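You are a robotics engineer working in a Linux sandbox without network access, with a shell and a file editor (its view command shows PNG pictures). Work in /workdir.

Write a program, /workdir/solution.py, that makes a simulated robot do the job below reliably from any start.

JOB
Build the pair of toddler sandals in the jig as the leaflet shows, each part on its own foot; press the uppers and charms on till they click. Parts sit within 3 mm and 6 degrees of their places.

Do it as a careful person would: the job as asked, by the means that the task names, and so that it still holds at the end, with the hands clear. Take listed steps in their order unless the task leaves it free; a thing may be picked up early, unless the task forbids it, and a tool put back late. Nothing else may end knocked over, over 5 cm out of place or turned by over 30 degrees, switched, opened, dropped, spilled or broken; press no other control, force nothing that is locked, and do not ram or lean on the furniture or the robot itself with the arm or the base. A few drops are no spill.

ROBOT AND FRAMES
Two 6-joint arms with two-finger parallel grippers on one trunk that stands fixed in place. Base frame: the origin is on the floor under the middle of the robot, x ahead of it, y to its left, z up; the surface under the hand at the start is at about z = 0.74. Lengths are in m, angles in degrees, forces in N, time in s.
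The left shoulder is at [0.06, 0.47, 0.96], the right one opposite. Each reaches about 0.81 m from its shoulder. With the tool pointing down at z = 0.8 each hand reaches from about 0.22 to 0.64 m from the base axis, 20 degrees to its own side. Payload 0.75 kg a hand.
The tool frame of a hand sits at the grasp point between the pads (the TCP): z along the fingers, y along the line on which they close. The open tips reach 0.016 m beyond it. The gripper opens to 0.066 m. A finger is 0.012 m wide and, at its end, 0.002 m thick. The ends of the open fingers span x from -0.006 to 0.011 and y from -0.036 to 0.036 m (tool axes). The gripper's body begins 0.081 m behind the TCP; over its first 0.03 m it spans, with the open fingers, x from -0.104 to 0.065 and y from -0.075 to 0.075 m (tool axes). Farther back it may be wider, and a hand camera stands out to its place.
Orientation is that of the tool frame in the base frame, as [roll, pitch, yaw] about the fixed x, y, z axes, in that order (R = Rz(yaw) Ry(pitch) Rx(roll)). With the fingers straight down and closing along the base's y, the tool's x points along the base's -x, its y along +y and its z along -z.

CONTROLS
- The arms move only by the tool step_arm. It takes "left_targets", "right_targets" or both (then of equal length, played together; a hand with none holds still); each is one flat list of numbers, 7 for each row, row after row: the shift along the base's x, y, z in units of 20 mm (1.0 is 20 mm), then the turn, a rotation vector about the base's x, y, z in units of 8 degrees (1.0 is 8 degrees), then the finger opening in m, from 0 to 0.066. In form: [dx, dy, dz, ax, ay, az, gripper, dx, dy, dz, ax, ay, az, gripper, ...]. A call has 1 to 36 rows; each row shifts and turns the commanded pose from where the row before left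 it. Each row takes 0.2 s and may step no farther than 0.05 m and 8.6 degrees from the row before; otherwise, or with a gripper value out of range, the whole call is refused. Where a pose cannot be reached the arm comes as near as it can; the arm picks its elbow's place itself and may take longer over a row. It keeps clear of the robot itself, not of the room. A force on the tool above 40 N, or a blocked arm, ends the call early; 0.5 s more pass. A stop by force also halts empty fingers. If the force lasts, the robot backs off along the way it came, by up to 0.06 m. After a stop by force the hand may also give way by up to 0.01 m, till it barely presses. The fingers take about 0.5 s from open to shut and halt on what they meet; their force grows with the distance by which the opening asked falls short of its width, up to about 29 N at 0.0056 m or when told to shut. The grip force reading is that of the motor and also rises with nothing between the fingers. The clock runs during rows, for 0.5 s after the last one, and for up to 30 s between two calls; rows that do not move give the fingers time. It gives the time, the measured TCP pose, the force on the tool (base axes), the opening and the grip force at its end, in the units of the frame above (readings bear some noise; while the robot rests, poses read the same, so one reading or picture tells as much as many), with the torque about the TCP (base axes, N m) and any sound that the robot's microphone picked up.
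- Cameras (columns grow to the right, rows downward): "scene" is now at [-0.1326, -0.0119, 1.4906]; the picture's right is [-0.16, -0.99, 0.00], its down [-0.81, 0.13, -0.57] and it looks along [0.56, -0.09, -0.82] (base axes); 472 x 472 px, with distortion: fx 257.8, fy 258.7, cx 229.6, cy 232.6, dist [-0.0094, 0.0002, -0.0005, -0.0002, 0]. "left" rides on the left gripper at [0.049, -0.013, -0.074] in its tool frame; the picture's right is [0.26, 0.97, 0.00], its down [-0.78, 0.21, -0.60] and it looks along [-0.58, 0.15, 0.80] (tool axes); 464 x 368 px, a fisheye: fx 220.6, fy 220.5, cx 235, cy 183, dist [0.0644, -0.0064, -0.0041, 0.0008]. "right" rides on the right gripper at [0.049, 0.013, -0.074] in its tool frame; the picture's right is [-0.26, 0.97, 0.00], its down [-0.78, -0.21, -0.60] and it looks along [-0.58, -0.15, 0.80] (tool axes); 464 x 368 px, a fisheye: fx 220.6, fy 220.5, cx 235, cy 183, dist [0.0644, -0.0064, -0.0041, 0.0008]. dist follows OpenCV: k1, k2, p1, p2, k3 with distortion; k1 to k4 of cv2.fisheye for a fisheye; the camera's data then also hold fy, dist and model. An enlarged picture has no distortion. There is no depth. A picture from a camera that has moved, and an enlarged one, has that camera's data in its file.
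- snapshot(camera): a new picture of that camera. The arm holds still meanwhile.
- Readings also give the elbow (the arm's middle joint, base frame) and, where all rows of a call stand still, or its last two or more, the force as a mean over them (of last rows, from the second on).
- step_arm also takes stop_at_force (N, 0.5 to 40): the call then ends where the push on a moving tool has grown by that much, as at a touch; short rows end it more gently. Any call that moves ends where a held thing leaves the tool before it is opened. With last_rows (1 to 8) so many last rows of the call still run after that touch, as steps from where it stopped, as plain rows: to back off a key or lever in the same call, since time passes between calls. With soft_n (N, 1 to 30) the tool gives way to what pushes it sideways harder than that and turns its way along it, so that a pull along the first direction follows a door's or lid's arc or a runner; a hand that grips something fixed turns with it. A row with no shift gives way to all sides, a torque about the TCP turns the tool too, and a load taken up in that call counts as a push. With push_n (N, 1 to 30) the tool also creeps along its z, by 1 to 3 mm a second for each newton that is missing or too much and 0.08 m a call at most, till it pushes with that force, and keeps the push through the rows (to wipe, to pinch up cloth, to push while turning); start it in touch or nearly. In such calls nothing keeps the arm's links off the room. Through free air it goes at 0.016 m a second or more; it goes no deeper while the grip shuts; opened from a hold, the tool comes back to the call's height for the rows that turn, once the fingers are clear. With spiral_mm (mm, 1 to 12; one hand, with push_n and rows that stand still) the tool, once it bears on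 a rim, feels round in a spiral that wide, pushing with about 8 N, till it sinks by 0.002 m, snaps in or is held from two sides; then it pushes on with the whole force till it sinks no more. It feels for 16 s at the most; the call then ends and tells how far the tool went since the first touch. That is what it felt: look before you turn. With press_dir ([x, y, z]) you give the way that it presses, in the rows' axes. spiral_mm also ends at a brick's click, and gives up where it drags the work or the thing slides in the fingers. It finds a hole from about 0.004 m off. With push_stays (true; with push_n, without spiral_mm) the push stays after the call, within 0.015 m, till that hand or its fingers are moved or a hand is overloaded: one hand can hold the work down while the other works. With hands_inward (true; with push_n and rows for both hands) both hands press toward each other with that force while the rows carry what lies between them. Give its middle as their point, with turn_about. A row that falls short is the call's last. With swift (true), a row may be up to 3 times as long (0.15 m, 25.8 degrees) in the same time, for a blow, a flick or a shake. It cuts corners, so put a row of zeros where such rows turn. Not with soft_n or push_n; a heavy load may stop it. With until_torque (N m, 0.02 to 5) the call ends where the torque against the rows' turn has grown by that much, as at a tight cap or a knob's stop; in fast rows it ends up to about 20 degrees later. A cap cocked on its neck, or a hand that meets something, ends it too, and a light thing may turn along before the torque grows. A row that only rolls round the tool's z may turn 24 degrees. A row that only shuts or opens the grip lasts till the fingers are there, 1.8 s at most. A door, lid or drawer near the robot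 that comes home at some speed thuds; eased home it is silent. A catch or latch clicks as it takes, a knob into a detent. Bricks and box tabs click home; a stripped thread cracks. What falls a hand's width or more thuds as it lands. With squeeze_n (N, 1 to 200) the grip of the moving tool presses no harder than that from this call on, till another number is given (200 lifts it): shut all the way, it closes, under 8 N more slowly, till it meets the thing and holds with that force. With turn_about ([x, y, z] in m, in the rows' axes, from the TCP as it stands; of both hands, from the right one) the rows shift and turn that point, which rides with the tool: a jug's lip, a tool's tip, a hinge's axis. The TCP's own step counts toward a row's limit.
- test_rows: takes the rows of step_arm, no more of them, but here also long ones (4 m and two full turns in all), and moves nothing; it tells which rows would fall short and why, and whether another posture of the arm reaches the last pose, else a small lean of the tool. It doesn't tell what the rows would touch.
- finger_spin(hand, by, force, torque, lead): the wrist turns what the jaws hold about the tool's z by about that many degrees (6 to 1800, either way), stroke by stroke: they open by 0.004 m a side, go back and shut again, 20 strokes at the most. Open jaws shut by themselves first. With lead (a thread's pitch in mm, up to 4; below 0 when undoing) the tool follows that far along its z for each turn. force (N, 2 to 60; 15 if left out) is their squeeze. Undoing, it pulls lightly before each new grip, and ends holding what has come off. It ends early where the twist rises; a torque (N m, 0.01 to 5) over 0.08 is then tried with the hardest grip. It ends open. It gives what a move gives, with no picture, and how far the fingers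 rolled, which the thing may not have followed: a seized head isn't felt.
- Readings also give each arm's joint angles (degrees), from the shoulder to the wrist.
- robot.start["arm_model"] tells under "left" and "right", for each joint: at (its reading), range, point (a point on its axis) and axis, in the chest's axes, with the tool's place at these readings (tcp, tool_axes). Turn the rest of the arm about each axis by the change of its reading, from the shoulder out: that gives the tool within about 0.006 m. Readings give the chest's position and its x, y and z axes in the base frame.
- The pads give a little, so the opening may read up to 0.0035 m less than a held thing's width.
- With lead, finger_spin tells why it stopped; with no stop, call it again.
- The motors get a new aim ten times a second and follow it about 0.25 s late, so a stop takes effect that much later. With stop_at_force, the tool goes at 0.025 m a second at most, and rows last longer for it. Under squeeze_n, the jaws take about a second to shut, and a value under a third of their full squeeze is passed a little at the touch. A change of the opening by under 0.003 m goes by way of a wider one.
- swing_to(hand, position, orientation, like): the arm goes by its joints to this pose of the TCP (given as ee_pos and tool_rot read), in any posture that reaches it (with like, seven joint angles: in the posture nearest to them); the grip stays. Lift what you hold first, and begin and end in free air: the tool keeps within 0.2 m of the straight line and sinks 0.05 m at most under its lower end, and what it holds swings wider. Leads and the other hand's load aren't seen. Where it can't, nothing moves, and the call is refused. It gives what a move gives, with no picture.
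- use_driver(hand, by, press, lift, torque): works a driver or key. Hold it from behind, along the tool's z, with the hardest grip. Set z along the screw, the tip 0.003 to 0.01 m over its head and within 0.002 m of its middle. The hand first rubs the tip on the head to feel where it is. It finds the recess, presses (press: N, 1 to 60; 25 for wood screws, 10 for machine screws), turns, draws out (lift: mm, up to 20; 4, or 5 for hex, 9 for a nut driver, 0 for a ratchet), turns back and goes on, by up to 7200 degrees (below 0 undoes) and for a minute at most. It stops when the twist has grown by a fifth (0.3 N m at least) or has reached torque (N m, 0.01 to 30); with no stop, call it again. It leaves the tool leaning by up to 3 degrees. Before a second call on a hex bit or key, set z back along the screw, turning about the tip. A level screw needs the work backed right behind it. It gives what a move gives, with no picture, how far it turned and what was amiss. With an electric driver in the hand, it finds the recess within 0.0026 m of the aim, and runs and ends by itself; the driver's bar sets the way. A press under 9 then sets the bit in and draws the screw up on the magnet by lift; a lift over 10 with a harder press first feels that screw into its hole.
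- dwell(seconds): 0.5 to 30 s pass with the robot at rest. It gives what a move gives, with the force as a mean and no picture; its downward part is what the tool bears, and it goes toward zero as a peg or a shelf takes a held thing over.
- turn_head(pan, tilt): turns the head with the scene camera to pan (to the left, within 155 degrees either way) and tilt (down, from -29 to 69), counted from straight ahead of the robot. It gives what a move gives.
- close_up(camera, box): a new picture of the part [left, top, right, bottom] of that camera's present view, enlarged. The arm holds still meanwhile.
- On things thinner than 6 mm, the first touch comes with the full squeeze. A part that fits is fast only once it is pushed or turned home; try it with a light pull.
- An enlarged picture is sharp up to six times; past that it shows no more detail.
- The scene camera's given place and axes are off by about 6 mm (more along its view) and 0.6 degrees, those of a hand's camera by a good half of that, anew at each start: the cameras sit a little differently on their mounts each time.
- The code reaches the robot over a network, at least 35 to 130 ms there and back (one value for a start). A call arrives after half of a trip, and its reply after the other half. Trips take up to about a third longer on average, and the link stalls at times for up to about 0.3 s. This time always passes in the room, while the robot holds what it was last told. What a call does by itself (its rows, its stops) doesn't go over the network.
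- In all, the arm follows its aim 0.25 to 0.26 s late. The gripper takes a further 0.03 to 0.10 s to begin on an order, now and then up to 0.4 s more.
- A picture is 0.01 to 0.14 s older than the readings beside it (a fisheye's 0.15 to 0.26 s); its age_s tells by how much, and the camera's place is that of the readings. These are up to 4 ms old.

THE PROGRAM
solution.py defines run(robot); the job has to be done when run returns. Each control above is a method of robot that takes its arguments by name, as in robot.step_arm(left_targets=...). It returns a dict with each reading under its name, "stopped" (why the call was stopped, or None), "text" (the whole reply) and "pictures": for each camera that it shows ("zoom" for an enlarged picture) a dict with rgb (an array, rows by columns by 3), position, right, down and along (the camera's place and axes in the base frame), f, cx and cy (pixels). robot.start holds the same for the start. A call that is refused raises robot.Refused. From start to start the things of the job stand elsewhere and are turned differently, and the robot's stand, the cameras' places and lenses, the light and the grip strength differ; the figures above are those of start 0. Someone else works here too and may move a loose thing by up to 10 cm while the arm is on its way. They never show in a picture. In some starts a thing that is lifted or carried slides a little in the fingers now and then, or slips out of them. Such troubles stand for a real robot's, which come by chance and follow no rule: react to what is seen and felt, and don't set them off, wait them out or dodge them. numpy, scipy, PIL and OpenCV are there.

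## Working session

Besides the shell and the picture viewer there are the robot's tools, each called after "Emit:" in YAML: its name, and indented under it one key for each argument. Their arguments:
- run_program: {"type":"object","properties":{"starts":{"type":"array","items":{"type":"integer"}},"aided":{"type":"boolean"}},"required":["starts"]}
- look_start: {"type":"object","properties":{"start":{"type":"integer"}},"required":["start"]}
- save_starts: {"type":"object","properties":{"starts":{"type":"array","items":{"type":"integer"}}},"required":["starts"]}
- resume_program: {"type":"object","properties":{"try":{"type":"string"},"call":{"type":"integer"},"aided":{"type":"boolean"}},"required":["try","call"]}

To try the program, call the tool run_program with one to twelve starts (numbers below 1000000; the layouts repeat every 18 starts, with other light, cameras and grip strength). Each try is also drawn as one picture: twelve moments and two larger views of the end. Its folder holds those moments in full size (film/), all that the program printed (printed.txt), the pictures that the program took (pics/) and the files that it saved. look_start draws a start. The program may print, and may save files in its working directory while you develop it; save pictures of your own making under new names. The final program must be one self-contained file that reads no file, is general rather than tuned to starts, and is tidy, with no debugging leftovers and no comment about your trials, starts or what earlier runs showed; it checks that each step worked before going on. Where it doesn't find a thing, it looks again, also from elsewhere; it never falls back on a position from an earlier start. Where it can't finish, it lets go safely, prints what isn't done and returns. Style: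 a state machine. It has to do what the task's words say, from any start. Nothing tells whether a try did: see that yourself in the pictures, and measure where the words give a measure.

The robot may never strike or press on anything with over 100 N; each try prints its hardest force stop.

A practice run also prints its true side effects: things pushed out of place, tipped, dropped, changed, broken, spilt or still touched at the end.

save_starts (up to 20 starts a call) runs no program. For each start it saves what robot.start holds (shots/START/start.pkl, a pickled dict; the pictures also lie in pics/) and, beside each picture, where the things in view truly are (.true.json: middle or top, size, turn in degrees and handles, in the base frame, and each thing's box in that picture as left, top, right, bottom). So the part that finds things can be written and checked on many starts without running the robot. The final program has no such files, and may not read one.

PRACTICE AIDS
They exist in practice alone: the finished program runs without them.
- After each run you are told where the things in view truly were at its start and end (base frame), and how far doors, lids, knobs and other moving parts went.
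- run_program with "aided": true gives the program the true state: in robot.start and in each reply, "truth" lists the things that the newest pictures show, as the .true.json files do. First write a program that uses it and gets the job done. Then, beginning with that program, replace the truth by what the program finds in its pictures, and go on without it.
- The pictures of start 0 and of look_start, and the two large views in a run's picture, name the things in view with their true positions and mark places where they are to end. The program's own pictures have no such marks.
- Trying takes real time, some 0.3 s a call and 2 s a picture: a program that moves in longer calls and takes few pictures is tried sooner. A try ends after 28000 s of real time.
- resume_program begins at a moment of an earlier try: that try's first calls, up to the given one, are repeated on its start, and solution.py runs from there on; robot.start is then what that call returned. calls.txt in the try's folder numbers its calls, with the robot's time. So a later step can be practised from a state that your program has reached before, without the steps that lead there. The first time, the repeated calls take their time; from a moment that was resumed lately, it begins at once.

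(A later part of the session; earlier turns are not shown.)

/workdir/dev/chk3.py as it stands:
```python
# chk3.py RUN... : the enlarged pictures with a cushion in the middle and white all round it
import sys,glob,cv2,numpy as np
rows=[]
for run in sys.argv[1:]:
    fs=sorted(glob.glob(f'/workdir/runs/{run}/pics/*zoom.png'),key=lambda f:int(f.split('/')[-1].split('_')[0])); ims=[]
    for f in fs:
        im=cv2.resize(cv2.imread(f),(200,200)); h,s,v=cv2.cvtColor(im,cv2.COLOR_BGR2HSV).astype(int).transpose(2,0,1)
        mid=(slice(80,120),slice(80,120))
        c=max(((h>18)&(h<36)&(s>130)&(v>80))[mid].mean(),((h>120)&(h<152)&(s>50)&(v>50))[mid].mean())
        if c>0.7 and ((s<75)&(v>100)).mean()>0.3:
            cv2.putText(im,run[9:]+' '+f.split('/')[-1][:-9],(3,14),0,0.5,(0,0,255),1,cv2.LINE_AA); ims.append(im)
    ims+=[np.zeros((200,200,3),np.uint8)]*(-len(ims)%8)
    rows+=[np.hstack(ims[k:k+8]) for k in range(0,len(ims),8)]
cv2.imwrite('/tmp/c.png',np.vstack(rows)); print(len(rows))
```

Emit:
run_program:
  starts: [124,125,126,127]

```text
start 124: the program ran to its end; ended at 1645 s after 857 calls; force stops 0; side effects: none; picture: runs/041_start124/film.png
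truly, at the start (base frame, m): left outsole middle [0.491, 0.029, 0.755], turned -90.0 degrees; left midsole middle [0.569, -0.546, 0.744], turned 177.0 degrees; left footbed middle [0.523, 0.32, 0.744], turned 47.0 degrees; heel cushion middle [0.242, 0.09, 0.744], turned 60.0 degrees; ball cushion middle [0.451, 0.117, 0.744], turned 41.0 degrees; right outsole middle [0.368, -0.643, 0.755], turned 83.0 degrees; right midsole middle [0.573, 0.144, 0.744], turned -65.0 degrees; right footbed middle [0.461, -0.326, 0.744], turned -94.0 degrees; heel cushion middle [0.249, 0.005, 0.744], turned 125.0 degrees; ball cushion middle [0.281, -0.141, 0.744], turned -157.0 degrees; left toe cap middle [0.284, -0.41, 0.757], turned 143.0 degrees; clover charm middle [0.425, -0.39, 0.744], turned -101.0 degrees; left instep strap middle [0.298, -0.071, 0.762], turned -18.0 degrees; star charm middle [0.258, 0.16, 0.744], turned 125.0 degrees; left heel cup middle [0.278, -0.314, 0.76], turned 178.0 degrees; right toe cap middle [0.326, 0.283, 0.757], turned 165.0 degrees
truly, at the end (base frame, m): left outsole middle [0.459, -0.103, 0.765], turned -90.0 degrees; left midsole middle [0.46, -0.103, 0.762], turned -90.0 degrees; left footbed middle [0.46, -0.103, 0.77], turned -90.0 degrees; right outsole middle [0.459, -0.216, 0.765], turned -90.0 degrees; right midsole middle [0.459, -0.216, 0.762], turned -90.0 degrees; right footbed middle [0.459, -0.216, 0.77], turned -90.0 degrees; left toe cap middle [0.519, -0.104, 0.791], turned -89.0 degrees; left instep strap middle [0.465, -0.103, 0.797], turned -90.0 degrees; star charm middle [0.466, -0.102, 0.819], turned -90.0 degrees; left heel cup middle [0.406, -0.103, 0.794], turned -89.0 degrees; right toe cap middle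 [0.519, -0.215, 0.791], turned -90.0 degrees; flower charm middle [0.51, -0.215, 0.808], turned -90.0 degrees; right instep strap middle [0.465, -0.216, 0.797], turned -89.0 degrees; heart charm middle [0.465, -0.217, 0.819], turned -89.0 degrees; right heel cup middle [0.405, -0.217, 0.794], turned -88.0 degrees; charm pack middle [0.31, 0.665, 0.749], turned -6.0 degrees
both sandals are built

start 125: the program ran to its end; ended at 1534 s after 794 calls; force stops 0; side effects: none; picture: runs/041_start125/film.png
truly, at the start (base frame, m): left outsole middle [0.58, 0.166, 0.755], turned -80.0 degrees; left midsole middle [0.674, -0.306, 0.744], turned 90.0 degrees; left footbed middle [0.605, 0.419, 0.744], turned 178.0 degrees; heel cushion middle [0.373, 0.133, 0.744], turned -142.0 degrees; ball cushion middle [0.471, -0.191, 0.744], turned -1.0 degrees; right outsole middle [0.649, -0.438, 0.755], turned -125.0 degrees; right midsole middle [0.587, 0.285, 0.744], turned -86.0 degrees; right footbed middle [0.584, -0.191, 0.744], turned -96.0 degrees; heel cushion middle [0.484, -0.346, 0.744], turned 170.0 degrees; ball cushion middle [0.452, 0.158, 0.744], turned 72.0 degrees; left toe cap middle [0.517, -0.292, 0.757], turned -3.0 degrees; clover charm middle [0.376, 0.067, 0.744], turned 15.0 degrees; left instep strap middle [0.487, 0.492, 0.762], turned -164.0 degrees; star charm middle [0.378, 0.37, 0.744], turned -116.0 degrees; left heel cup middle [0.355, -0.104, 0.76], turned 49.0 degrees; right toe cap middle [0.409, 0.46, 0.757], turned -72.0 degrees
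truly, at the end (base frame, m): left outsole middle [0.56, 0.046, 0.765], turned -90.0 degrees; left midsole middle [0.56, 0.046, 0.762], turned -91.0 degrees; left footbed middle [0.56, 0.046, 0.77], turned -91.0 degrees; right outsole middle [0.559, -0.066, 0.765], turned -90.0 degrees; right midsole middle [0.559, -0.066, 0.762], turned -90.0 degrees; right footbed middle [0.559, -0.066, 0.77], turned -90.0 degrees; left toe cap middle [0.62, 0.045, 0.791], turned -90.0 degrees; left instep strap middle [0.566, 0.046, 0.797], turned -91.0 degrees; left heel cup middle [0.506, 0.047, 0.794], turned -91.0 degrees; right toe cap middle [0.619, -0.065, 0.791], turned -88.0 degrees; flower charm middle [0.61, -0.065, 0.808], turned -89.0 degrees; right instep strap middle [0.565, -0.066, 0.797], turned -90.0 degrees; heart charm middle [0.565, -0.067, 0.819], turned -90.0 degrees; right heel cup middle [0.505, -0.066, 0.794], turned -90.0 degrees; charm pack middle [0.41, 0.815, 0.749], turned -6.0 degrees; balm tin middle [0.4, 0.92, 0.749], turned -90.0 degrees
both sandals are built

start 126: the program ran to its end; ended at 1696 s after 866 calls; force stops 0; side effects: none; picture: runs/041_start126/film.png
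truly, at the start (base frame, m): left outsole middle [0.469, 0.074, 0.755], turned -89.0 degrees; left midsole middle [0.459, -0.425, 0.744], turned -94.0 degrees; left footbed middle [0.44, 0.287, 0.744], turned -90.0 degrees; heel cushion middle [0.453, 0.195, 0.744], turned 61.0 degrees; ball cushion middle [0.297, -0.048, 0.744], turned -149.0 degrees; right outsole middle [0.365, -0.563, 0.755], turned -19.0 degrees; right midsole middle [0.615, 0.168, 0.744], turned 86.0 degrees; right footbed middle [0.48, -0.295, 0.744], turned -92.0 degrees; heel cushion middle [0.352, -0.284, 0.744], turned -2.0 degrees; ball cushion middle [0.311, 0.011, 0.744], turned 110.0 degrees; left toe cap middle [0.316, -0.428, 0.757], turned -82.0 degrees; clover charm middle [0.264, -0.447, 0.744], turned 156.0 degrees; left instep strap middle [0.371, 0.41, 0.762], turned 98.0 degrees; star charm middle [0.264, 0.147, 0.744], turned -43.0 degrees; left heel cup middle [0.291, -0.292, 0.76], turned 110.0 degrees; right toe cap middle [0.276, 0.229, 0.757], turned 2.0 degrees
truly, at the end (base frame, m): left outsole middle [0.46, -0.054, 0.765], turned -91.0 degrees; left midsole middle [0.46, -0.054, 0.762], turned -91.0 degrees; left footbed middle [0.459, -0.054, 0.77], turned -91.0 degrees; right outsole middle [0.459, -0.167, 0.765], turned -90.0 degrees; right midsole middle [0.459, -0.166, 0.762], turned -90.0 degrees; right footbed middle [0.459, -0.167, 0.77], turned -90.0 degrees; left toe cap middle [0.52, -0.056, 0.791], turned -91.0 degrees; left instep strap middle [0.466, -0.054, 0.797], turned -91.0 degrees; left heel cup middle [0.406, -0.053, 0.794], turned -91.0 degrees; right toe cap middle [0.519, -0.166, 0.791], turned -90.0 degrees; flower charm middle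 [0.51, -0.166, 0.808], turned -30.0 degrees; right instep strap middle [0.465, -0.167, 0.797], turned -90.0 degrees; heart charm middle [0.465, -0.168, 0.819], turned -89.0 degrees; right heel cup middle [0.405, -0.167, 0.794], turned -90.0 degrees; charm pack middle [0.31, 0.715, 0.749], turned -6.0 degrees; balm tin middle [0.3, 0.82, 0.749], turned -90.0 degrees
stopped: stopped in row 9 (left hand): the held thing left the tool; the commanded pose is now the measured one
stopped: stopped in row 9 (right hand): the held thing left the tool; the commanded pose is now the measured one
both sandals are built

start 127: the program ran to its end; ended at 1661 s after 840 calls; force stops 0; side effects: none; picture: runs/041_start127/film.png
truly, at the start (base frame, m): left outsole middle [0.54, 0.175, 0.755], turned -90.0 degrees; left midsole middle [0.582, -0.308, 0.744], turned -109.0 degrees; left footbed middle [0.705, 0.406, 0.744], turned -160.0 degrees; heel cushion middle [0.432, 0.253, 0.744], turned 126.0 degrees; ball cushion middle [0.418, 0.143, 0.744], turned 52.0 degrees; right outsole middle [0.569, -0.432, 0.755], turned 95.0 degrees; right midsole middle [0.612, 0.269, 0.744], turned -88.0 degrees; right footbed middle [0.525, -0.181, 0.744], turned -96.0 degrees; heel cushion middle [0.332, -0.329, 0.744], turned -171.0 degrees; ball cushion middle [0.356, -0.154, 0.744], turned -59.0 degrees; left toe cap middle [0.389, -0.269, 0.757], turned -93.0 degrees; clover charm middle [0.359, -0.425, 0.744], turned 4.0 degrees; left instep strap middle [0.3, 0.097, 0.762], turned -126.0 degrees; star charm middle [0.45, 0.448, 0.744], turned -146.0 degrees; left heel cup middle [0.35, -0.063, 0.76], turned -38.0 degrees; right toe cap middle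 [0.392, 0.341, 0.757], turned 50.0 degrees
truly, at the end (base frame, m): left outsole middle [0.509, 0.046, 0.765], turned -91.0 degrees; left midsole middle [0.509, 0.045, 0.762], turned -91.0 degrees; left footbed middle [0.508, 0.046, 0.77], turned -91.0 degrees; right outsole middle [0.511, -0.067, 0.765], turned -91.0 degrees; right midsole middle [0.51, -0.066, 0.762], turned -90.0 degrees; right footbed middle [0.511, -0.067, 0.77], turned -91.0 degrees; left toe cap middle [0.569, 0.044, 0.791], turned -91.0 degrees; left instep strap middle [0.515, 0.046, 0.797], turned -91.0 degrees; star charm middle [0.515, 0.047, 0.819], turned 53.0 degrees; left heel cup middle [0.455, 0.047, 0.794], turned -91.0 degrees; right toe cap middle [0.57, -0.067, 0.791], turned -90.0 degrees; flower charm middle [0.562, -0.066, 0.808], turned -150.0 degrees; right instep strap middle [0.517, -0.067, 0.797], turned -90.0 degrees; heart charm middle [0.516, -0.068, 0.819], turned -91.0 degrees; right heel cup middle [0.457, -0.066, 0.794], turned -90.0 degrees; charm pack middle [0.36, 0.815, 0.749], turned -6.0 degrees
stopped: the arm fell short
stopped: the hand has not got where it was sent
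stopped: the arm fell short
stopped: the hand has not got where it was sent
stopped: the hand has not got where it was sent
stopped: the hand has not got where it was sent
stopped: the hand has not got where it was sent
stopped: the hand has not got where it was sent
stopped: the hand has not got where it was sent
stopped: the hand has not got where it was sent
stopped: the hand has not got where it was sent
stopped: the hand has not got where it was sent
stopped: the hand has not got where it was sent
stopped: the hand has not got where it was sent
stopped: the hand has not got where it was sent
stopped: the hand has not got where it was sent
stopped: the hand has not got where it was sent
stopped: the hand has not got where it was sent
stopped: the hand has not got where it was sent
stopped: the hand has not got where it was sent
stopped: the hand has not got where it was sent
stopped: the hand has not got where it was sent
stopped: the hand has not got where it was sent
both sandals are built
```

```bash
cd /workdir && ls runs | tail -8 && R="041_start124 041_start125 041_start126 041_start127"; python3 dev/chk2.py $R; python3 dev/chk3.py $R; ls runs/041_start127; tail -70 runs/041_start127/calls.txt | cut -c1-260; cat runs/041_start127/printed.txt | tail -40
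```

```text
039_start121
039_start122
039_start123
040_start122
041_start124
041_start125
041_start126
041_start127
6
calls.txt
film
film.png
pics
printed.txt
solution.py
771 1513.5 s step_arm
772 1514.7 s step_arm
773 1515.8 s step_arm
774 1517.3 s step_arm
775 1520.1 s step_arm
776 1520.6 s snapshot
777 1521.8 s close_up
778 1531.9 s step_arm
779 1536.4 s step_arm
780 1536.9 s snapshot
781 1537.1 s close_up
782 1540.0 s step_arm
783 1540.5 s snapshot
784 1540.6 s close_up
785 1542.5 s step_arm
786 1544.5 s step_arm
787 1546.3 s step_arm
788 1547.3 s step_arm
789 1549.7 s step_arm
790 1556.0 s step_arm
791 1556.5 s snapshot
792 1557.7 s close_up
793 1564.0 s step_arm
794 1564.5 s snapshot
795 1566.0 s close_up
796 1573.0 s step_arm
797 1575.2 s step_arm
798 1576.4 s step_arm
799 1577.6 s step_arm
800 1578.8 s step_arm
801 1580.0 s step_arm
802 1581.1 s step_arm
803 1583.0 s step_arm
804 1584.8 s step_arm
805 1588.9 s step_arm
806 1590.7 s step_arm
807 1592.9 s step_arm
808 1594.7 s step_arm
809 1597.0 s step_arm
810 1598.8 s step_arm
811 1601.0 s step_arm
812 1602.8 s step_arm
813 1605.1 s step_arm
814 1606.8 s step_arm
815 1609.1 s step_arm
816 1611.0 s step_arm
817 1613.3 s step_arm
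818 1615.1 s step_arm
819 1617.4 s step_arm
820 1619.2 s step_arm
821 1621.4 s step_arm
822 1623.2 s step_arm
823 1625.5 s step_arm
824 1627.2 s step_arm
825 1629.5 s step_arm
826 1631.4 s step_arm
827 1633.7 s step_arm
828 1635.5 s step_arm
829 1637.8 s step_arm
830 1639.5 s step_arm
831 1641.8 s step_arm
832 1643.6 s step_arm
833 1645.8 s step_arm
834 1647.6 s step_arm
835 1649.9 s step_arm
836 1651.7 s step_arm
837 1653.9 s step_arm
838 1656.2 s step_arm
839 1658.6 s step_arm
840 1660.8 s step_arm
stopped: the arm fell short
stopped: the hand has not got where it was sent
stopped: the arm fell short
stopped: the hand has not got where it was sent
stopped: the hand has not got where it was sent
stopped: the hand has not got where it was sent
stopped: the hand has not got where it was sent
stopped: the hand has not got where it was sent
stopped: the hand has not got where it was sent
stopped: the hand has not got where it was sent
stopped: the hand has not got where it was sent
stopped: the hand has not got where it was sent
stopped: the hand has not got where it was sent
stopped: the hand has not got where it was sent
stopped: the hand has not got where it was sent
stopped: the hand has not got where it was sent
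stopped: the hand has not got where it was sent
stopped: the hand has not got where it was sent
stopped: the hand has not got where it was sent
stopped: the hand has not got where it was sent
stopped: the hand has not got where it was sent
stopped: the hand has not got where it was sent
stopped: the hand has not got where it was sent
both sandals are built
```

```bash
cd /workdir && cmp solution.py dev/final_v3.py && wc -l solution.py && cat src/90_job.py
```

```text
2775 solution.py


# ---------------------------------------------------------------- the job

# how far above the pose at which it is let go a part meets the pins, pegs, stud or rim that it has to pass
MOUTH = {'outsole': 0.009, 'midsole': 0.0228, 'footbed': 0.0148, **dict.fromkeys(UPPERS, 0.0068),
         **dict.fromkeys(CHARMS, 0.005), **dict.fromkeys(CUSHIONS, 0.0026)}
SOLE_SPOTS = np.array([(0, y, THICK) for y in (64, 0, -22, -72)]) * MM  # where fingertips may bear on a sole
MOST_TRIES, MOST_MISHAPS, MOST_RESEATS = 24, 20, 8


def hold_doubt(part, hold):
    """How far a picture may correct the pose of a part between the fingers. A small one hardly shows its depth and tilt."""
    if part.small:
        return np.diag(spread(2, 0.1, 0.1, 3 if part.kind in CUSHIONS else 15) ** 2)
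    axes = block_diag(hold[:3, :3].T, hold[:3, :3].T)
    return axes @ np.diag(np.r_[3 * MM, 0.7 * MM, 2 * MM, np.radians([1.5, 3, 2 if part.kind in SOLES else 6])] ** 2) @ axes.T


def parking(arm):
    return pose((0.26, 0.62 * arm.side, 1.05), turn('y', 180))


class Job:
    """The state machine. Each state is a method that returns the next one, or None at the end."""

    def __init__(self, robot):
        self.robot, self.bench, self.ear = robot, Bench(robot), Ear()
        self.arms = [Arm(robot, hand, self.ear) for hand in SIDES]
        self.part = self.leg = self.arm = None
        self.spots = []  # where a lost part is still to be looked for
        self.nudge = None  # the move that a cushion still has to make
        self.taken_at = None  # the tool's pose where it took the part up
        self.pressed_again = []
        self.unchecked = False  # the part hasn't been looked at since it was last touched
        self.riding = dict.fromkeys(FEET)  # the pose in which each sandal was last seen riding on the jig's pins
        self.mishaps, self.unsure = 0, False

    def run(self):
        state = self.prepare
        while state:
            try:
                state = state()
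            except (Mishap, self.robot.Refused, ValueError) as mishap:
                print('stopped:', mishap)
                isinstance(mishap, ValueError) and traceback.print_exc(file=sys.stdout)  #LOG
                if isinstance(mishap, OutOfReach) and self.leg:
                    self.part.shunned.append((self.leg.arm, self.leg.grasp))
                self.mishaps += 1
                state = self.recover if self.mishaps < MOST_MISHAPS else self.give_up if self.mishaps < MOST_MISHAPS + 3 else None
        undone = [p.name for p in self.bench.parts if p.state != 'placed']
        undone += [f'the {FEET[foot]} sandal is not down in the jig' for foot in FEET if self.riding[foot] is not None]
        if self.unsure:
            undone.append('a part that popped may not have clicked again')
        print('not done: ' + ', '.join(undone) if undone else 'both sandals are built')

    # -- seeing

    def look(self, arm, focus=None, close=False):
        """Places the hand among the things round it by a picture, and finds how it holds its load.

        Gives the pictures that it took, the closest last, and the hand's pose."""
        view = arm.snapshot()
        expected = eye, _, doubt = arm.expect()
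        parts = [p for p in self.bench.known() if p is self.bench.jig or np.linalg.norm(p.middle() - eye[:3, 3]) < 0.2 + p.mesh.radius]
        bodies = {p: Body(p.mesh, p.T, p.doubt(p is focus)) for p in parts}
        if arm.held:
            bodies[arm.held] = Body(arm.held.mesh, arm.hold, arm.hold_doubt, carried=True)
        subject = arm.held or focus
        scene = [*bodies.values(), arm.fingers()]
        sigma = np.sqrt(np.diag(doubt))
        blur = 220 * (sigma[:3].max() / 0.15 + sigma[3:].max())
        if blur > 3.5:
            eye = aim(view, eye, [Body(b.mesh, b.T, carried=b.carried, mute=b.carried) for b in scene], int(min(3 * blur, 70)))
        eye, covariance = fit([view], eye, doubt, scene, (14, 9, 6, 4, 2.5) if blur > 3.5 else (7, 4, 2.5))
        pictures = [view]
        if subject in bodies:
            body = bodies[subject]
            if close or subject.small:
                middle = apply(eye, body.middle()) if body.carried else body.middle()
                pictures.append(arm.zoom(view, eye, middle, min(subject.mesh.radius + 0.016, 0.07)))
            others = [Body(b.mesh, b.T, carried=b.carried, mute=True) for b in scene if b is not body]
            searched = True
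            if body.carried and body.support < 0.55:
                refind_held(pictures, eye, body, others)
            elif subject.state == 'loose' and subject.kind not in SOLES and (not subject.examined or body.support < 0.55):
                subject = self.examine(pictures[-1], eye, subject, bodies, others)
            else:
                searched = False
            if searched or len(pictures) > 1:
                eye, covariance = fit(pictures, eye, doubt, scene, (10, 7, 4, 2.5))
            carrier = eye if body.carried else np.eye(4)
            if subject.kind in CUSHIONS and subject.state != 'placed' and tilt_of(carrier @ body.T) < 8:
                traced, share = trace_cushion(pictures[-1], eye, subject.kind, carrier @ body.T, arm.fingers())
                if share > 0.35:
                    body.T = inverse(carrier) @ traced
        self.log_look(arm, pictures, expected, eye, bodies, subject, blur)  #LOG
        if subject not in bodies or bodies[subject].carried or bodies[subject].support > 0.4:
            arm.learn(expected, eye, covariance)
        for part, body in bodies.items():
            part.support = body.support
            if body.support > 0.4 and body.carried:
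                arm.hold = body.T
            elif body.support > 0.4:
                part.T = body.T
        return pictures, eye

    def examine(self, picture, eye, part, bodies, others):
        """Tells afresh from close by how a part lies and which foot it is for; gives the part that it turns out to be."""
        body = bodies[part]
        twins = [part] + [p for p in self.bench.known() if p.kind == part.kind and p.shape != part.shape and not (p.examined or part.fallen)]
        terrain = Terrain(self.bench, without=[part]) if part.fallen else None
        found = {p: identify(picture, eye, *p.shape, body.middle(), 0.012, others, terrain) for p in twins}
        best = max(twins, key=lambda p: found[p].score + 0.03 * (p is part) if found[p] else 0)
        self.log('examine', part.name, {p.name: b and (round(b.score, 2), b.askew, round(tilt_of(b.T))) for p, b in found.items()}, found[best] and self.off(inverse(part.T) @ found[best].T))  #LOG
        if found[best] is None or found[best].support < 0.4:
            return part
        if best is not part:
            part.T = best.T
            bodies.pop(best, None)
            bodies[best] = bodies.pop(part)
        T = found[best].T
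        if best.fallen and best.kind in CHARMS and (face_down(picture, eye, T) if tilt_of(T) < 45 else T[:3, 2] @ best.T[:3, 2] < 0):
            T = T @ pose(UP * THICK * MM, turn('y', 180))  # its outline doesn't tell its face from its back
        best.T, best.askew, best.examined = T, found[best].askew, True
        body.__init__(best.mesh, best.T, best.doubt(True))
        return best

    # -- moving

    def travel(self, arm, T):
        """Takes a hand through free air, in an arc that clears what stands on the table; gently where it carries a part."""
        terrain = Terrain(self.bench)
        hand = np.r_[HAND_BODY, fingers_at(arm.opening)[::5]]
        if arm.held:
            hand = np.r_[hand, apply(arm.hold, arm.held.mesh.cloud(4 * MM)[0])]
        start, end = arm.q, arm.joints_for(T)
        if not leeway(end) > 0.7:
            raise OutOfReach('a pose is out of reach')
        n = int(max(np.abs(end - start) / ((5, 5, 5, 10, 10, 12) if arm.held else (9, 9, 9, 16, 16, 18)))) + 3
        shares = np.linspace(0, 1, n + 1)
        shares = (shares + (1 - np.cos(np.pi * shares)) / 2) / 2
        direct = start + shares[:, None] * (end - start)
        tools = np.array([tool_at(arm.side, q) for q in direct])
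        best, least = direct, np.inf
        for back, rise in [(0, 0), (0, 0.02), (0, 0.05), (0.04, 0.02), (0.04, 0.06), (0, 0.1), (0.09, 0.04), (0.09, 0.1), (0.15, 0.1)]:
            arc = tools.copy()
            arc[:, :3, 3] += np.sqrt(np.abs(np.sin(np.pi * shares)))[:, None] * (-back, 0, rise)
            path = joints_at(arm.side, arc)
            if ((path > LOWEST - 4) & (path < HIGHEST + 2.5)).all():
                room = np.array([terrain.headroom(apply(arm.true_at(q), hand), 12) for q in path])
                lacking = np.clip(np.clip(min(room[0], room[-1]), 0.012, 0.03) - 0.002 - room[1:-1], 0, 0.05).sum()
                if lacking < least:
                    best, least = path, lacking
                if not lacking:
                    break
        if least:  #LOG
            self.log('travel', arm.hand, n, 'lacking', round(least, 3), np.round(room, 3))  #LOG
        arm.lag = np.zeros(6)
        arm.follow([*best[1:], end], swift=True)
        distance, angle = gap(arm.tool(), T)
        if distance > 0.025 or angle > 3:
            raise Mishap('the hand has not got where it was sent')

    def park(self, arm):
        if not arm.parked:
            self.arm = arm
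            arm.opening = WIDEST
            self.travel(arm, parking(arm))
            arm.parked = True

    def use(self, arm):
        for other in self.arms:
            if other is not arm:
                self.park(other)
        self.arm, arm.parked = arm, False

    def reach(self, plan, opening):
        """Brings a hand over a planned touch; tells whether there is one."""
        if plan:
            arm, tool, _ = plan
            self.use(arm)
            arm.opening = opening
            self.travel(arm, above(tool, HOVER))
        return bool(plan)

    def peek(self, point):
        """Brings a hand's camera over a point; tells whether one can get there."""
        spots = [(np.r_[point[:2], TABLE + 0.055] - (back, 0, 0), 40 * back) for back in (0, 0.04, 0.08)]
        return self.reach(plan_touch(self.bench, self.arms, spots), WIDEST)

    # -- keeping track

    def target(self):
        """The tool's pose at which the part in the hand is where this leg ends."""
        goal = self.leg.goal
        if self.leg.final:
            goal = min(self.bench.seats(self.part), key=lambda T: gap(T, self.leg.goal)[1])
        return goal @ inverse(self.arm.hold)

    def height(self):
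        """How far the hand is above the end of this leg."""
        return self.arm.over(self.target())

    def held_as_planned(self):
        if self.arm.width < 0.5 * self.leg.grasp.width:
            raise Mishap('the hand is empty')
        distance, angle = gap(self.leg.grasp.T, inverse(self.arm.hold))
        return distance < 0.004 and angle < 7 and self.arm.reaches(self.target())

    def gone_in(self):
        mouth = MOUTH[self.part.kind]
        return self.ear.clicked or self.height() < mouth - min(0.003, 0.6 * mouth)

    def all_fast(self):
        """Tells whether the part in the hand has clicked, and nothing has come undone."""
        return self.ear.clicked and self.ear.holding > len(self.bench.fastened())

    def rides(self, view, eye):
        """Tells whether the present part's sandal has been pushed up onto the jig's pins, and is still to be drawn back."""
        part = self.part
        self.riding[part.foot] = self.bench.riding_pose(view, eye, self.arm.fingers(), part.foot)
        return self.riding[part.foot] is not None and part.reseats < MOST_RESEATS

    def come_undone(self):
        """After a pop that no snap has made good: the next fastened part to press again, the nearest first."""
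        fastened = self.bench.fastened()
        if self.ear.holding < len(fastened):
            suspects = [p for p in fastened if p not in self.pressed_again]
            if suspects:
                near = (self.pressed_again or [self.part])[0].last_seen
                self.pressed_again.append(min(suspects, key=lambda p: np.linalg.norm((p.T[:3, 3] - near)[:2]) + 0.01 * p.small))
                return self.pressed_again[-1]
            self.unsure = True
        self.ear.holding, self.pressed_again = len(fastened), []
        return None

    def clears(self, poses, reach):
        """Turns to a loose part that crowds the present one at some poses, with a leg that takes it away; tells whether there is one."""
        points = np.concatenate([apply(T, self.part.mesh.cloud(8 * MM)[0]) for T in poses])
        for other in self.bench.crowding(self.part, points, reach):
            self.bench.blocked = list(points[::10])
            self.leg = plan_righting(self.bench, self.arms, other)
            self.log('CLEAR', other.name, self.leg and self.leg.route)  #LOG
            if self.leg:
                self.part, other.last_seen = other, other.middle()
                return True
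        return False

    def unhand(self):
        """Notes that the part has left the hand where this leg ends."""
        part, arm = self.part, self.arm
        T = self.target() @ arm.hold
        part.T, part.state = (self.bench.seat_near(part, T), 'placed') if self.leg.final else (T, 'loose')
        part.fallen = part.askew = not self.leg.final and (part.askew or not self.leg.upright())
        part.examined, part.last_seen, arm.held = not part.fallen, part.T[:3, 3], None
        self.unchecked = True

    # -- states: getting ready

    def prepare(self):
        for arm in self.arms:
            self.arm = arm
            arm.swing(pose((0.33, 0.40 * arm.side, 0.93), turn('y', 180)))
            arm.calibrate()
            arm.opening = WIDEST
            arm.swing(parking(arm))
            arm.parked = True
        return self.survey

    def survey(self):
        views = (0, 52), (0, 42), (15, 58), (-15, 58)
        return self.orient if any(self.bench.survey(pan, tilt) for pan, tilt in views) else None

    def orient(self):
        """Each hand looks at the jig, to learn how far its readings are off."""
        for arm in self.arms:
            self.use(arm)
            x, y = self.bench.jig.T[:2, 3]
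            for height, heading in ((0.16, -25), (0.11, -60)):
                R = turn('z', 180 + heading * arm.side) @ turn('y', 200)
                self.travel(arm, pose((x - 0.05, y * 0.5 + 0.1 * arm.side, TABLE + height), R))
                self.look(arm)
        return self.choose

    def choose(self):
        """Takes up the leaflet's next step and plans the first leg of its part's way."""
        self.part = part = self.come_undone() or self.bench.due()
        if part is None or part.state == 'loose' and part.tries >= MOST_TRIES:
            return self.finish
        part.tries += 1
        if part.T is None or self.bench.blocked:
            return self.search
        part.last_seen = part.middle()
        if part.state == 'loose' and part.misses > 1 and self.clears([part.T], 0.006):  # another part may hide it
< truncated lines 297-430 >
...ol, -0.4 * MM))
        self.log('at grasp', round(arm.over(tool) / MM, 1), self.off(inverse(tool) @ arm.tool()), arm.force)  #LOG
        arm.hold, self.taken_at = inverse(arm.tool()) @ part.T, arm.tool()
        if not leg.upright():
            part.shunned.append((arm, leg.grasp))
        if part.kind in CUSHIONS:
            arm.grip(0, squeeze=6)
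        arm.grip(0)
        self.log('gripped', arm.width, round(leg.grasp.width, 4), arm.reply[arm.hand + '_grasp_force'])  #LOG
        if abs(arm.width - leg.grasp.width) > min(0.004, 0.75 * leg.grasp.width):
            arm.grip(leg.wide)
            arm.rise(HOVER)
            return self.lose
        self.ear.clicked = part.state == 'placed'
        arm.held, part.state, arm.hold_doubt = part, 'held', hold_doubt(part, arm.hold)
        if self.ear.clicked:
            return self.press
        arm.rise(HOVER)
        return self.carry

    # -- states: putting down

    def carry(self):
        arm = self.arm
        self.travel(arm, above(self.target(), HOVER))
        self.look(arm)
        if not self.held_as_planned():
            return self.replan
        return self.align if self.leg.final else self.set_down

    def replan(self):
        """The part has shifted in the fingers or doesn't go home: plans its way anew, or lays it down as it can."""
        part, arm = self.part, self.arm
        part.tries += 1
        if self.leg.failures > 1 or part.tries > 7:
            part.shunned.append((arm, self.leg.grasp))
        grasp, leg = Grasp(inverse(arm.hold), arm.width), None
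        if part.tries < MOST_TRIES and self.leg.upright() and part is self.bench.due():
            leg = Route(self.bench, self.arms, part, (arm, grasp)).first_leg()
        if leg is None and part.tries < MOST_TRIES + 4:
            terrain = Terrain(self.bench)
            leg = lay_down(terrain, arm, part, grasp, lies_in(part, grasp, np.inf), open_spots(self.bench, terrain, part))
        self.log('REPLAN', leg and leg.route)  #LOG
        self.leg = leg or self.leg
        return self.carry if leg else self.put_back

    def set_down(self):
        """Lowers the part onto the table. Where something is in the way, it is taken elsewhere."""
        arm, target = self.arm, self.target()
        arm.line(above(target, 0.008))
        if self.height() < 0.018:
            arm.line(target, step=0.004)
            if self.height() > 0.003:
                arm.press(5)
        self.log('set down', (arm.tool() - target)[:3, 3] / MM, arm.force)  #LOG
        if self.height() < 0.006:
            return self.release
        self.bench.blocked.append(apply(self.leg.goal, self.part.mesh.middle))
        arm.rise(HOVER)
        return self.replan

    def put_back(self):
        """Lowers a part for which there is no way on to where it was taken up, and lets go."""
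        arm, part = self.arm, self.part
        self.travel(arm, above(self.taken_at, HOVER))
        room = Terrain(self.bench).headroom(apply(arm.tool() @ arm.hold, part.mesh.vertices), 1)
        arm.lower(above(arm.tool(), -min(room, HOVER)), 0.01)
        arm.grip(arm.width + 0.01)
        part.state, part.fallen, part.T, part.last_seen, arm.held = 'loose', True, None, arm.tool()[:3, 3], None
        arm.rise(HOVER)
        return self.search

    def align(self):
        arm, mouth = self.arm, MOUTH[self.part.kind]
        arm.line(above(self.target(), mouth + 0.004))
        self.look(arm, close=True)
        if not self.held_as_planned():
            arm.rise(HOVER)
            return self.replan
        arm.settle(above(self.target(), mouth + 0.002), 0.7 * MM)
        return self.insert

    def insert(self):
        """Lowers the part past what it has to pass, and feels for the way where it doesn't go in."""
        arm, kind = self.arm, self.part.kind
        mouth = MOUTH[kind]
        for radius in np.array([0, 2, 3.2]) * MM * (1 + 0.3 * min(self.leg.failures, 1)):
            target = self.target()
            if kind in CUSHIONS and not radius:  # its hole is too shallow to tell by feel that it missed
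                arm.line(above(target, mouth - MM), step=0.003)
                continue
            if radius:
                arm.wiggle(target, radius, 3.5, until=None if kind in CUSHIONS else self.gone_in)
                self.log('wiggled', (arm.tool() - above(target, mouth))[:3, 3] / MM, arm.force, self.ear.clicked)  #LOG
                if self.gone_in() and kind not in CUSHIONS:
                    found = shifted(target, 0.6 * (arm.tool() - target)[:3, 3] * (1, 1, 0))
                    arm.hold = inverse(found) @ target @ arm.hold
            if not self.ear.clicked:
                arm.line(above(self.target(), max(mouth - 0.006, -0.002)), step=0.003)
                self.log('probed', (arm.tool() - above(target, mouth))[:3, 3] / MM, arm.force, self.ear.clicked)  #LOG
            if self.gone_in():
                return self.press if kind in CLICKING else self.lay
        return self.back_off

    def lay(self):
        """Takes a sole or a cushion the rest of the way down."""
        arm, target = self.arm, self.target()
        arm.lower(target, 0.009)
        self.log('lowered', (arm.tool() - target)[:3, 3] / MM, arm.force)  #LOG
        if self.part.kind in CUSHIONS:
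            return self.square
        arm.press(6)
        if self.height() > 0.002:
            arm.wiggle(target, 1.5 * MM, 6, until=lambda: self.height() < 0.0015)
        self.log('press 6', (arm.tool() - target)[:3, 3] / MM, arm.force)  #LOG
        if self.height() > 0.007:
            return self.back_off
        arm.press(2)
        return self.release

    def square(self):
        """Turns back a cushion that the hole's wall has turned between the fingers."""
        arm = self.arm
        self.look(arm)
        self.log('SQUARE', yaw_of(self.target() @ inverse(arm.tool())), (arm.tool() - self.target())[:3, 3] / MM)  #LOG
        if abs(yaw_of(self.target() @ inverse(arm.tool()))) > 2:
            arm.line(self.target(), step=0.004)
            self.log('squared', yaw_of(self.target() @ inverse(arm.tool())), (arm.tool() - self.target())[:3, 3] / MM, arm.force)  #LOG
        return self.release

    def press(self):
        """Presses an upper or a charm on, harder and harder, till it clicks."""
        arm, target = self.arm, self.target()
        for force in (5, 10, 16, 22):
            if force == 16 and not self.ear.clicked:
                arm.wiggle(target, 1.5 * MM, 7, until=lambda: self.ear.clicked)
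            if not self.all_fast():
                arm.press(force)
                self.log('press', force, (arm.tool() - target)[:3, 3] / MM, arm.force, arm.width, self.ear.clicked, self.ear.holding)  #LOG
        if not self.ear.clicked:
            return self.back_off
        # an upper that has popped under its charm clicks again when the opening fingers come down on it
        arm.press(12 if self.part.kind in CHARMS and not self.all_fast() else 4)
        return self.release

    def back_off(self):
        """The part doesn't go home: lifts it off for a new look, and the second time for another hold."""
        arm, leg = self.arm, self.leg
        self.part.tries += 1
        leg.failures += 1
        self.log('BACK OFF', leg.failures)  #LOG
        arm.line(above(self.target(), HOVER), step=0.008)
        return self.carry if leg.failures < 2 else self.replan

    def release(self):
        self.unhand()
        self.arm.grip(self.leg.ajar)
        self.arm.rise(HOVER)
        return self.inspect

    # -- states: checking

    def inspect(self):
        """Looks at the part that was let go. One that isn't home counts as loose again."""
        part, self.unchecked = self.part, False
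        if self.arm.parked and not self.peek(part.middle()):
            part.state = 'loose'
            return self.lose
        seat = part.T
        pictures, eye = self.look(self.arm, part, close=True)
        off = inverse(seat) @ part.T
        self.log('INSPECT', part.name, part.state, self.off(off), round(part.support, 2), self.ear.clicked, self.ear.holding)  #LOG
        if part.state == 'loose':
            return self.lose if part.support < 0.4 else self.check_sandal if part.tries > 3 else self.choose
        if part.kind != 'outsole' and self.rides(pictures[0], eye):
            return self.reseat
        if part.kind in CUSHIONS:
            seat = self.bench.seat_near(part, seat)
            hole, rim, side = overlap(pictures[-1], eye, part.kind, seat)
            traced, share = trace_sunk(pictures[-1], eye, part.kind, seat, self.arm.fingers())
            yaw = wrap(yaw_of(inverse(seat) @ traced), 180)
            caught = rim > 0.05 or share < 0.3 or gap(seat, traced)[0] > 1.8 * MM
            self.log('overlap', round(hole, 2), round(rim, 2), side, 'yaw', round(yaw, 1), round(share, 2), gap(seat, traced)[0] / MM, self.vs_truth(part, seat))  #LOG
            home, off = hole > min(0.4 + 0.05 * part.faults, 0.8), np.eye(4)  # one that stays far off its hole is taken up anew
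            if home and (caught or abs(yaw) > 4.5) and part.faults < 12:
                twist_back = seat @ flat(0, 0, 0, np.clip(-1.5 * yaw, -40, 40)) @ inverse(seat)
                twisting = abs(yaw) > 4.5 and (not caught or part.faults % 2)  # one that is wedged askew looks much like one that has caught
                part.T, self.nudge = seat, twist_back if twisting else pose(-0.003 * side)
                return self.tamp
        elif part.kind in SOLES:
            shift = apply(off, part.mesh.vertices) - part.mesh.vertices
            proud, aside, tolerance = shift[:, 2].max(), np.linalg.norm(shift[:, :2].mean(0)), (3.5 + 0.5 * part.faults) * MM
            home = part.support > 0.5 and max(proud, aside) < tolerance
            if not home and part.support > 0.7:
                part.faults += 1
                if aside < tolerance and part.faults % 2:
                    return self.pat
                part.state, part.askew = 'loose', True
                return self.choose
        else:
            home = self.ear.clicked
        if home:
            part.T, part.fallen, part.askew = seat @ flat(*off[:2, 3], 0, yaw_of(off)), False, False
            return self.choose
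        part.faults += 1
        part.state, part.fallen, part.T, self.spots = 'loose', True, None, [part.last_seen]
        return self.scout

    def pat(self):
        """Pushes down a sole that has stuck on its way, where it stands highest."""
        part, self.unchecked = self.part, True
        plan = plan_touch(self.bench, self.arms, [(spot, -spot[2] / MM) for spot in apply(part.T, SOLE_SPOTS)])
        part.T = self.bench.seat_near(part, part.T)
        if self.reach(plan, TOUCHING):
            arm, tool, still = plan
            self.stroke(tool, still, 10)
            arm.rise(HOVER)
            self.peek(part.middle())
        return self.inspect

    def check_sandal(self):
        """A part keeps failing: looks whether the sandal that it is for still lies in the jig."""
        sandal = self.bench.sandal(self.part.foot)
        if not (sandal and self.peek(sandal[0].middle())):
            return self.choose
        pictures, eye = self.look(self.arm)
        return self.reseat if self.rides(pictures[0], eye) else self.choose

    def reseat(self):
        """Draws a sandal that rides on the jig's pins back between them, by the end that is farthest off."""
        bench, part, self.unchecked = self.bench, self.part, True
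        part.reseats += 1
        soles = bench.sandal(part.foot, SOLES)
        seat = bench.seat(soles[0])
        bench.set_sandal(part.foot, self.riding[part.foot])
        spots = apply(soles[-1].T, SOLE_SPOTS)
        pulls = (apply(seat @ inverse(soles[0].T), spots) - spots) * (1, 1, 0)
        for spot, pull in sorted(zip(spots, pulls), key=lambda option: -np.linalg.norm(option[1])):
            move = pose(pull * (1 + 0.012 / np.linalg.norm(pull)))  # the arm trails, the fingertips slide, and the far pins stop the sandal
            plan = plan_touch(bench, self.arms, [(spot, 0)], lambda arm: [move])
            self.log('RESEAT', spot, pull / MM, plan and plan[0].hand)  #LOG
            if plan:
                break
        bench.set_sandal(part.foot, seat)
        if self.reach(plan, TOUCHING):
            self.stroke(plan[1], move, 7)
            self.arm.wiggle(self.arm.tool(), 5 * MM, 7)
            self.log('wiggled', (self.arm.tool() - plan[1])[:3, 3] / MM)  #LOG
            self.arm.rise(HOVER)
        self.peek(part.middle())
        return self.inspect

    def tamp(self):
        """Rubs a cushion that has caught on the rim into its hole, or turns one that lies askew in it."""
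        part, self.unchecked = self.part, True
        part.faults += 1
        twisting = bool(yaw_of(self.nudge))
        opening = TWISTING[part.kind] if twisting else TOUCHING
        top = apply(inverse(self.nudge) @ part.T, UP * THICK * MM)
        plan = plan_touch(self.bench, self.arms, [(top, 0)], lambda arm: [self.nudge], 0, opening)
        if self.reach(plan, opening):
            arm, tool, _ = plan
            self.look(arm)
            self.stroke(tool, self.nudge, 15 if twisting else 5)
            if not twisting:
                arm.wiggle(self.nudge @ tool, 2.5 * MM, 5)
            arm.rise(HOVER)
            self.peek(part.middle())
        return self.inspect

    # -- states: endings

    def recover(self):
        """After a stop: rises, gives the arm a known command again and finds out what became of the part."""
        arm, part = self.arm, self.part
        if self.bench.jig.T is None:
            return self.prepare
        stop = arm.tool()
        if arm.held and self.ear.clicked:  # lifting it would pull the sandal out of the jig
            self.unhand()
            arm.grip(self.leg.ajar)
        with suppress(OutOfReach):
            arm.send([above(arm.command, height) for height in np.linspace(0.01, HOVER, 6)])
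        if arm.held and arm.width < 0.5 * self.leg.grasp.width:
            placed = self.leg.final and np.linalg.norm((stop - self.target())[:2, 3]) < 0.015
            self.unhand()
            if not placed:
                part.state, part.fallen, part.T, part.last_seen = 'loose', True, None, stop[:3, 3]
        arm.parked = False
        if arm.held:  # it stays over the table with its load
            arm.swing(tool_at(arm.side, arm.command_for(arm.q, 0)))
            self.bench.blocked.append(apply(self.leg.goal, part.mesh.middle))
            return self.replan
        self.park(arm)
        arm.swing(parking(arm))
        return self.inspect if self.unchecked and part.state == 'placed' else self.search

    def give_up(self):
        if self.arm.held:
            self.put_back()
        return self.finish

    def finish(self):
        for arm in self.arms:
            self.park(arm)
        return None


def run(robot):
    Job(robot).run()
```

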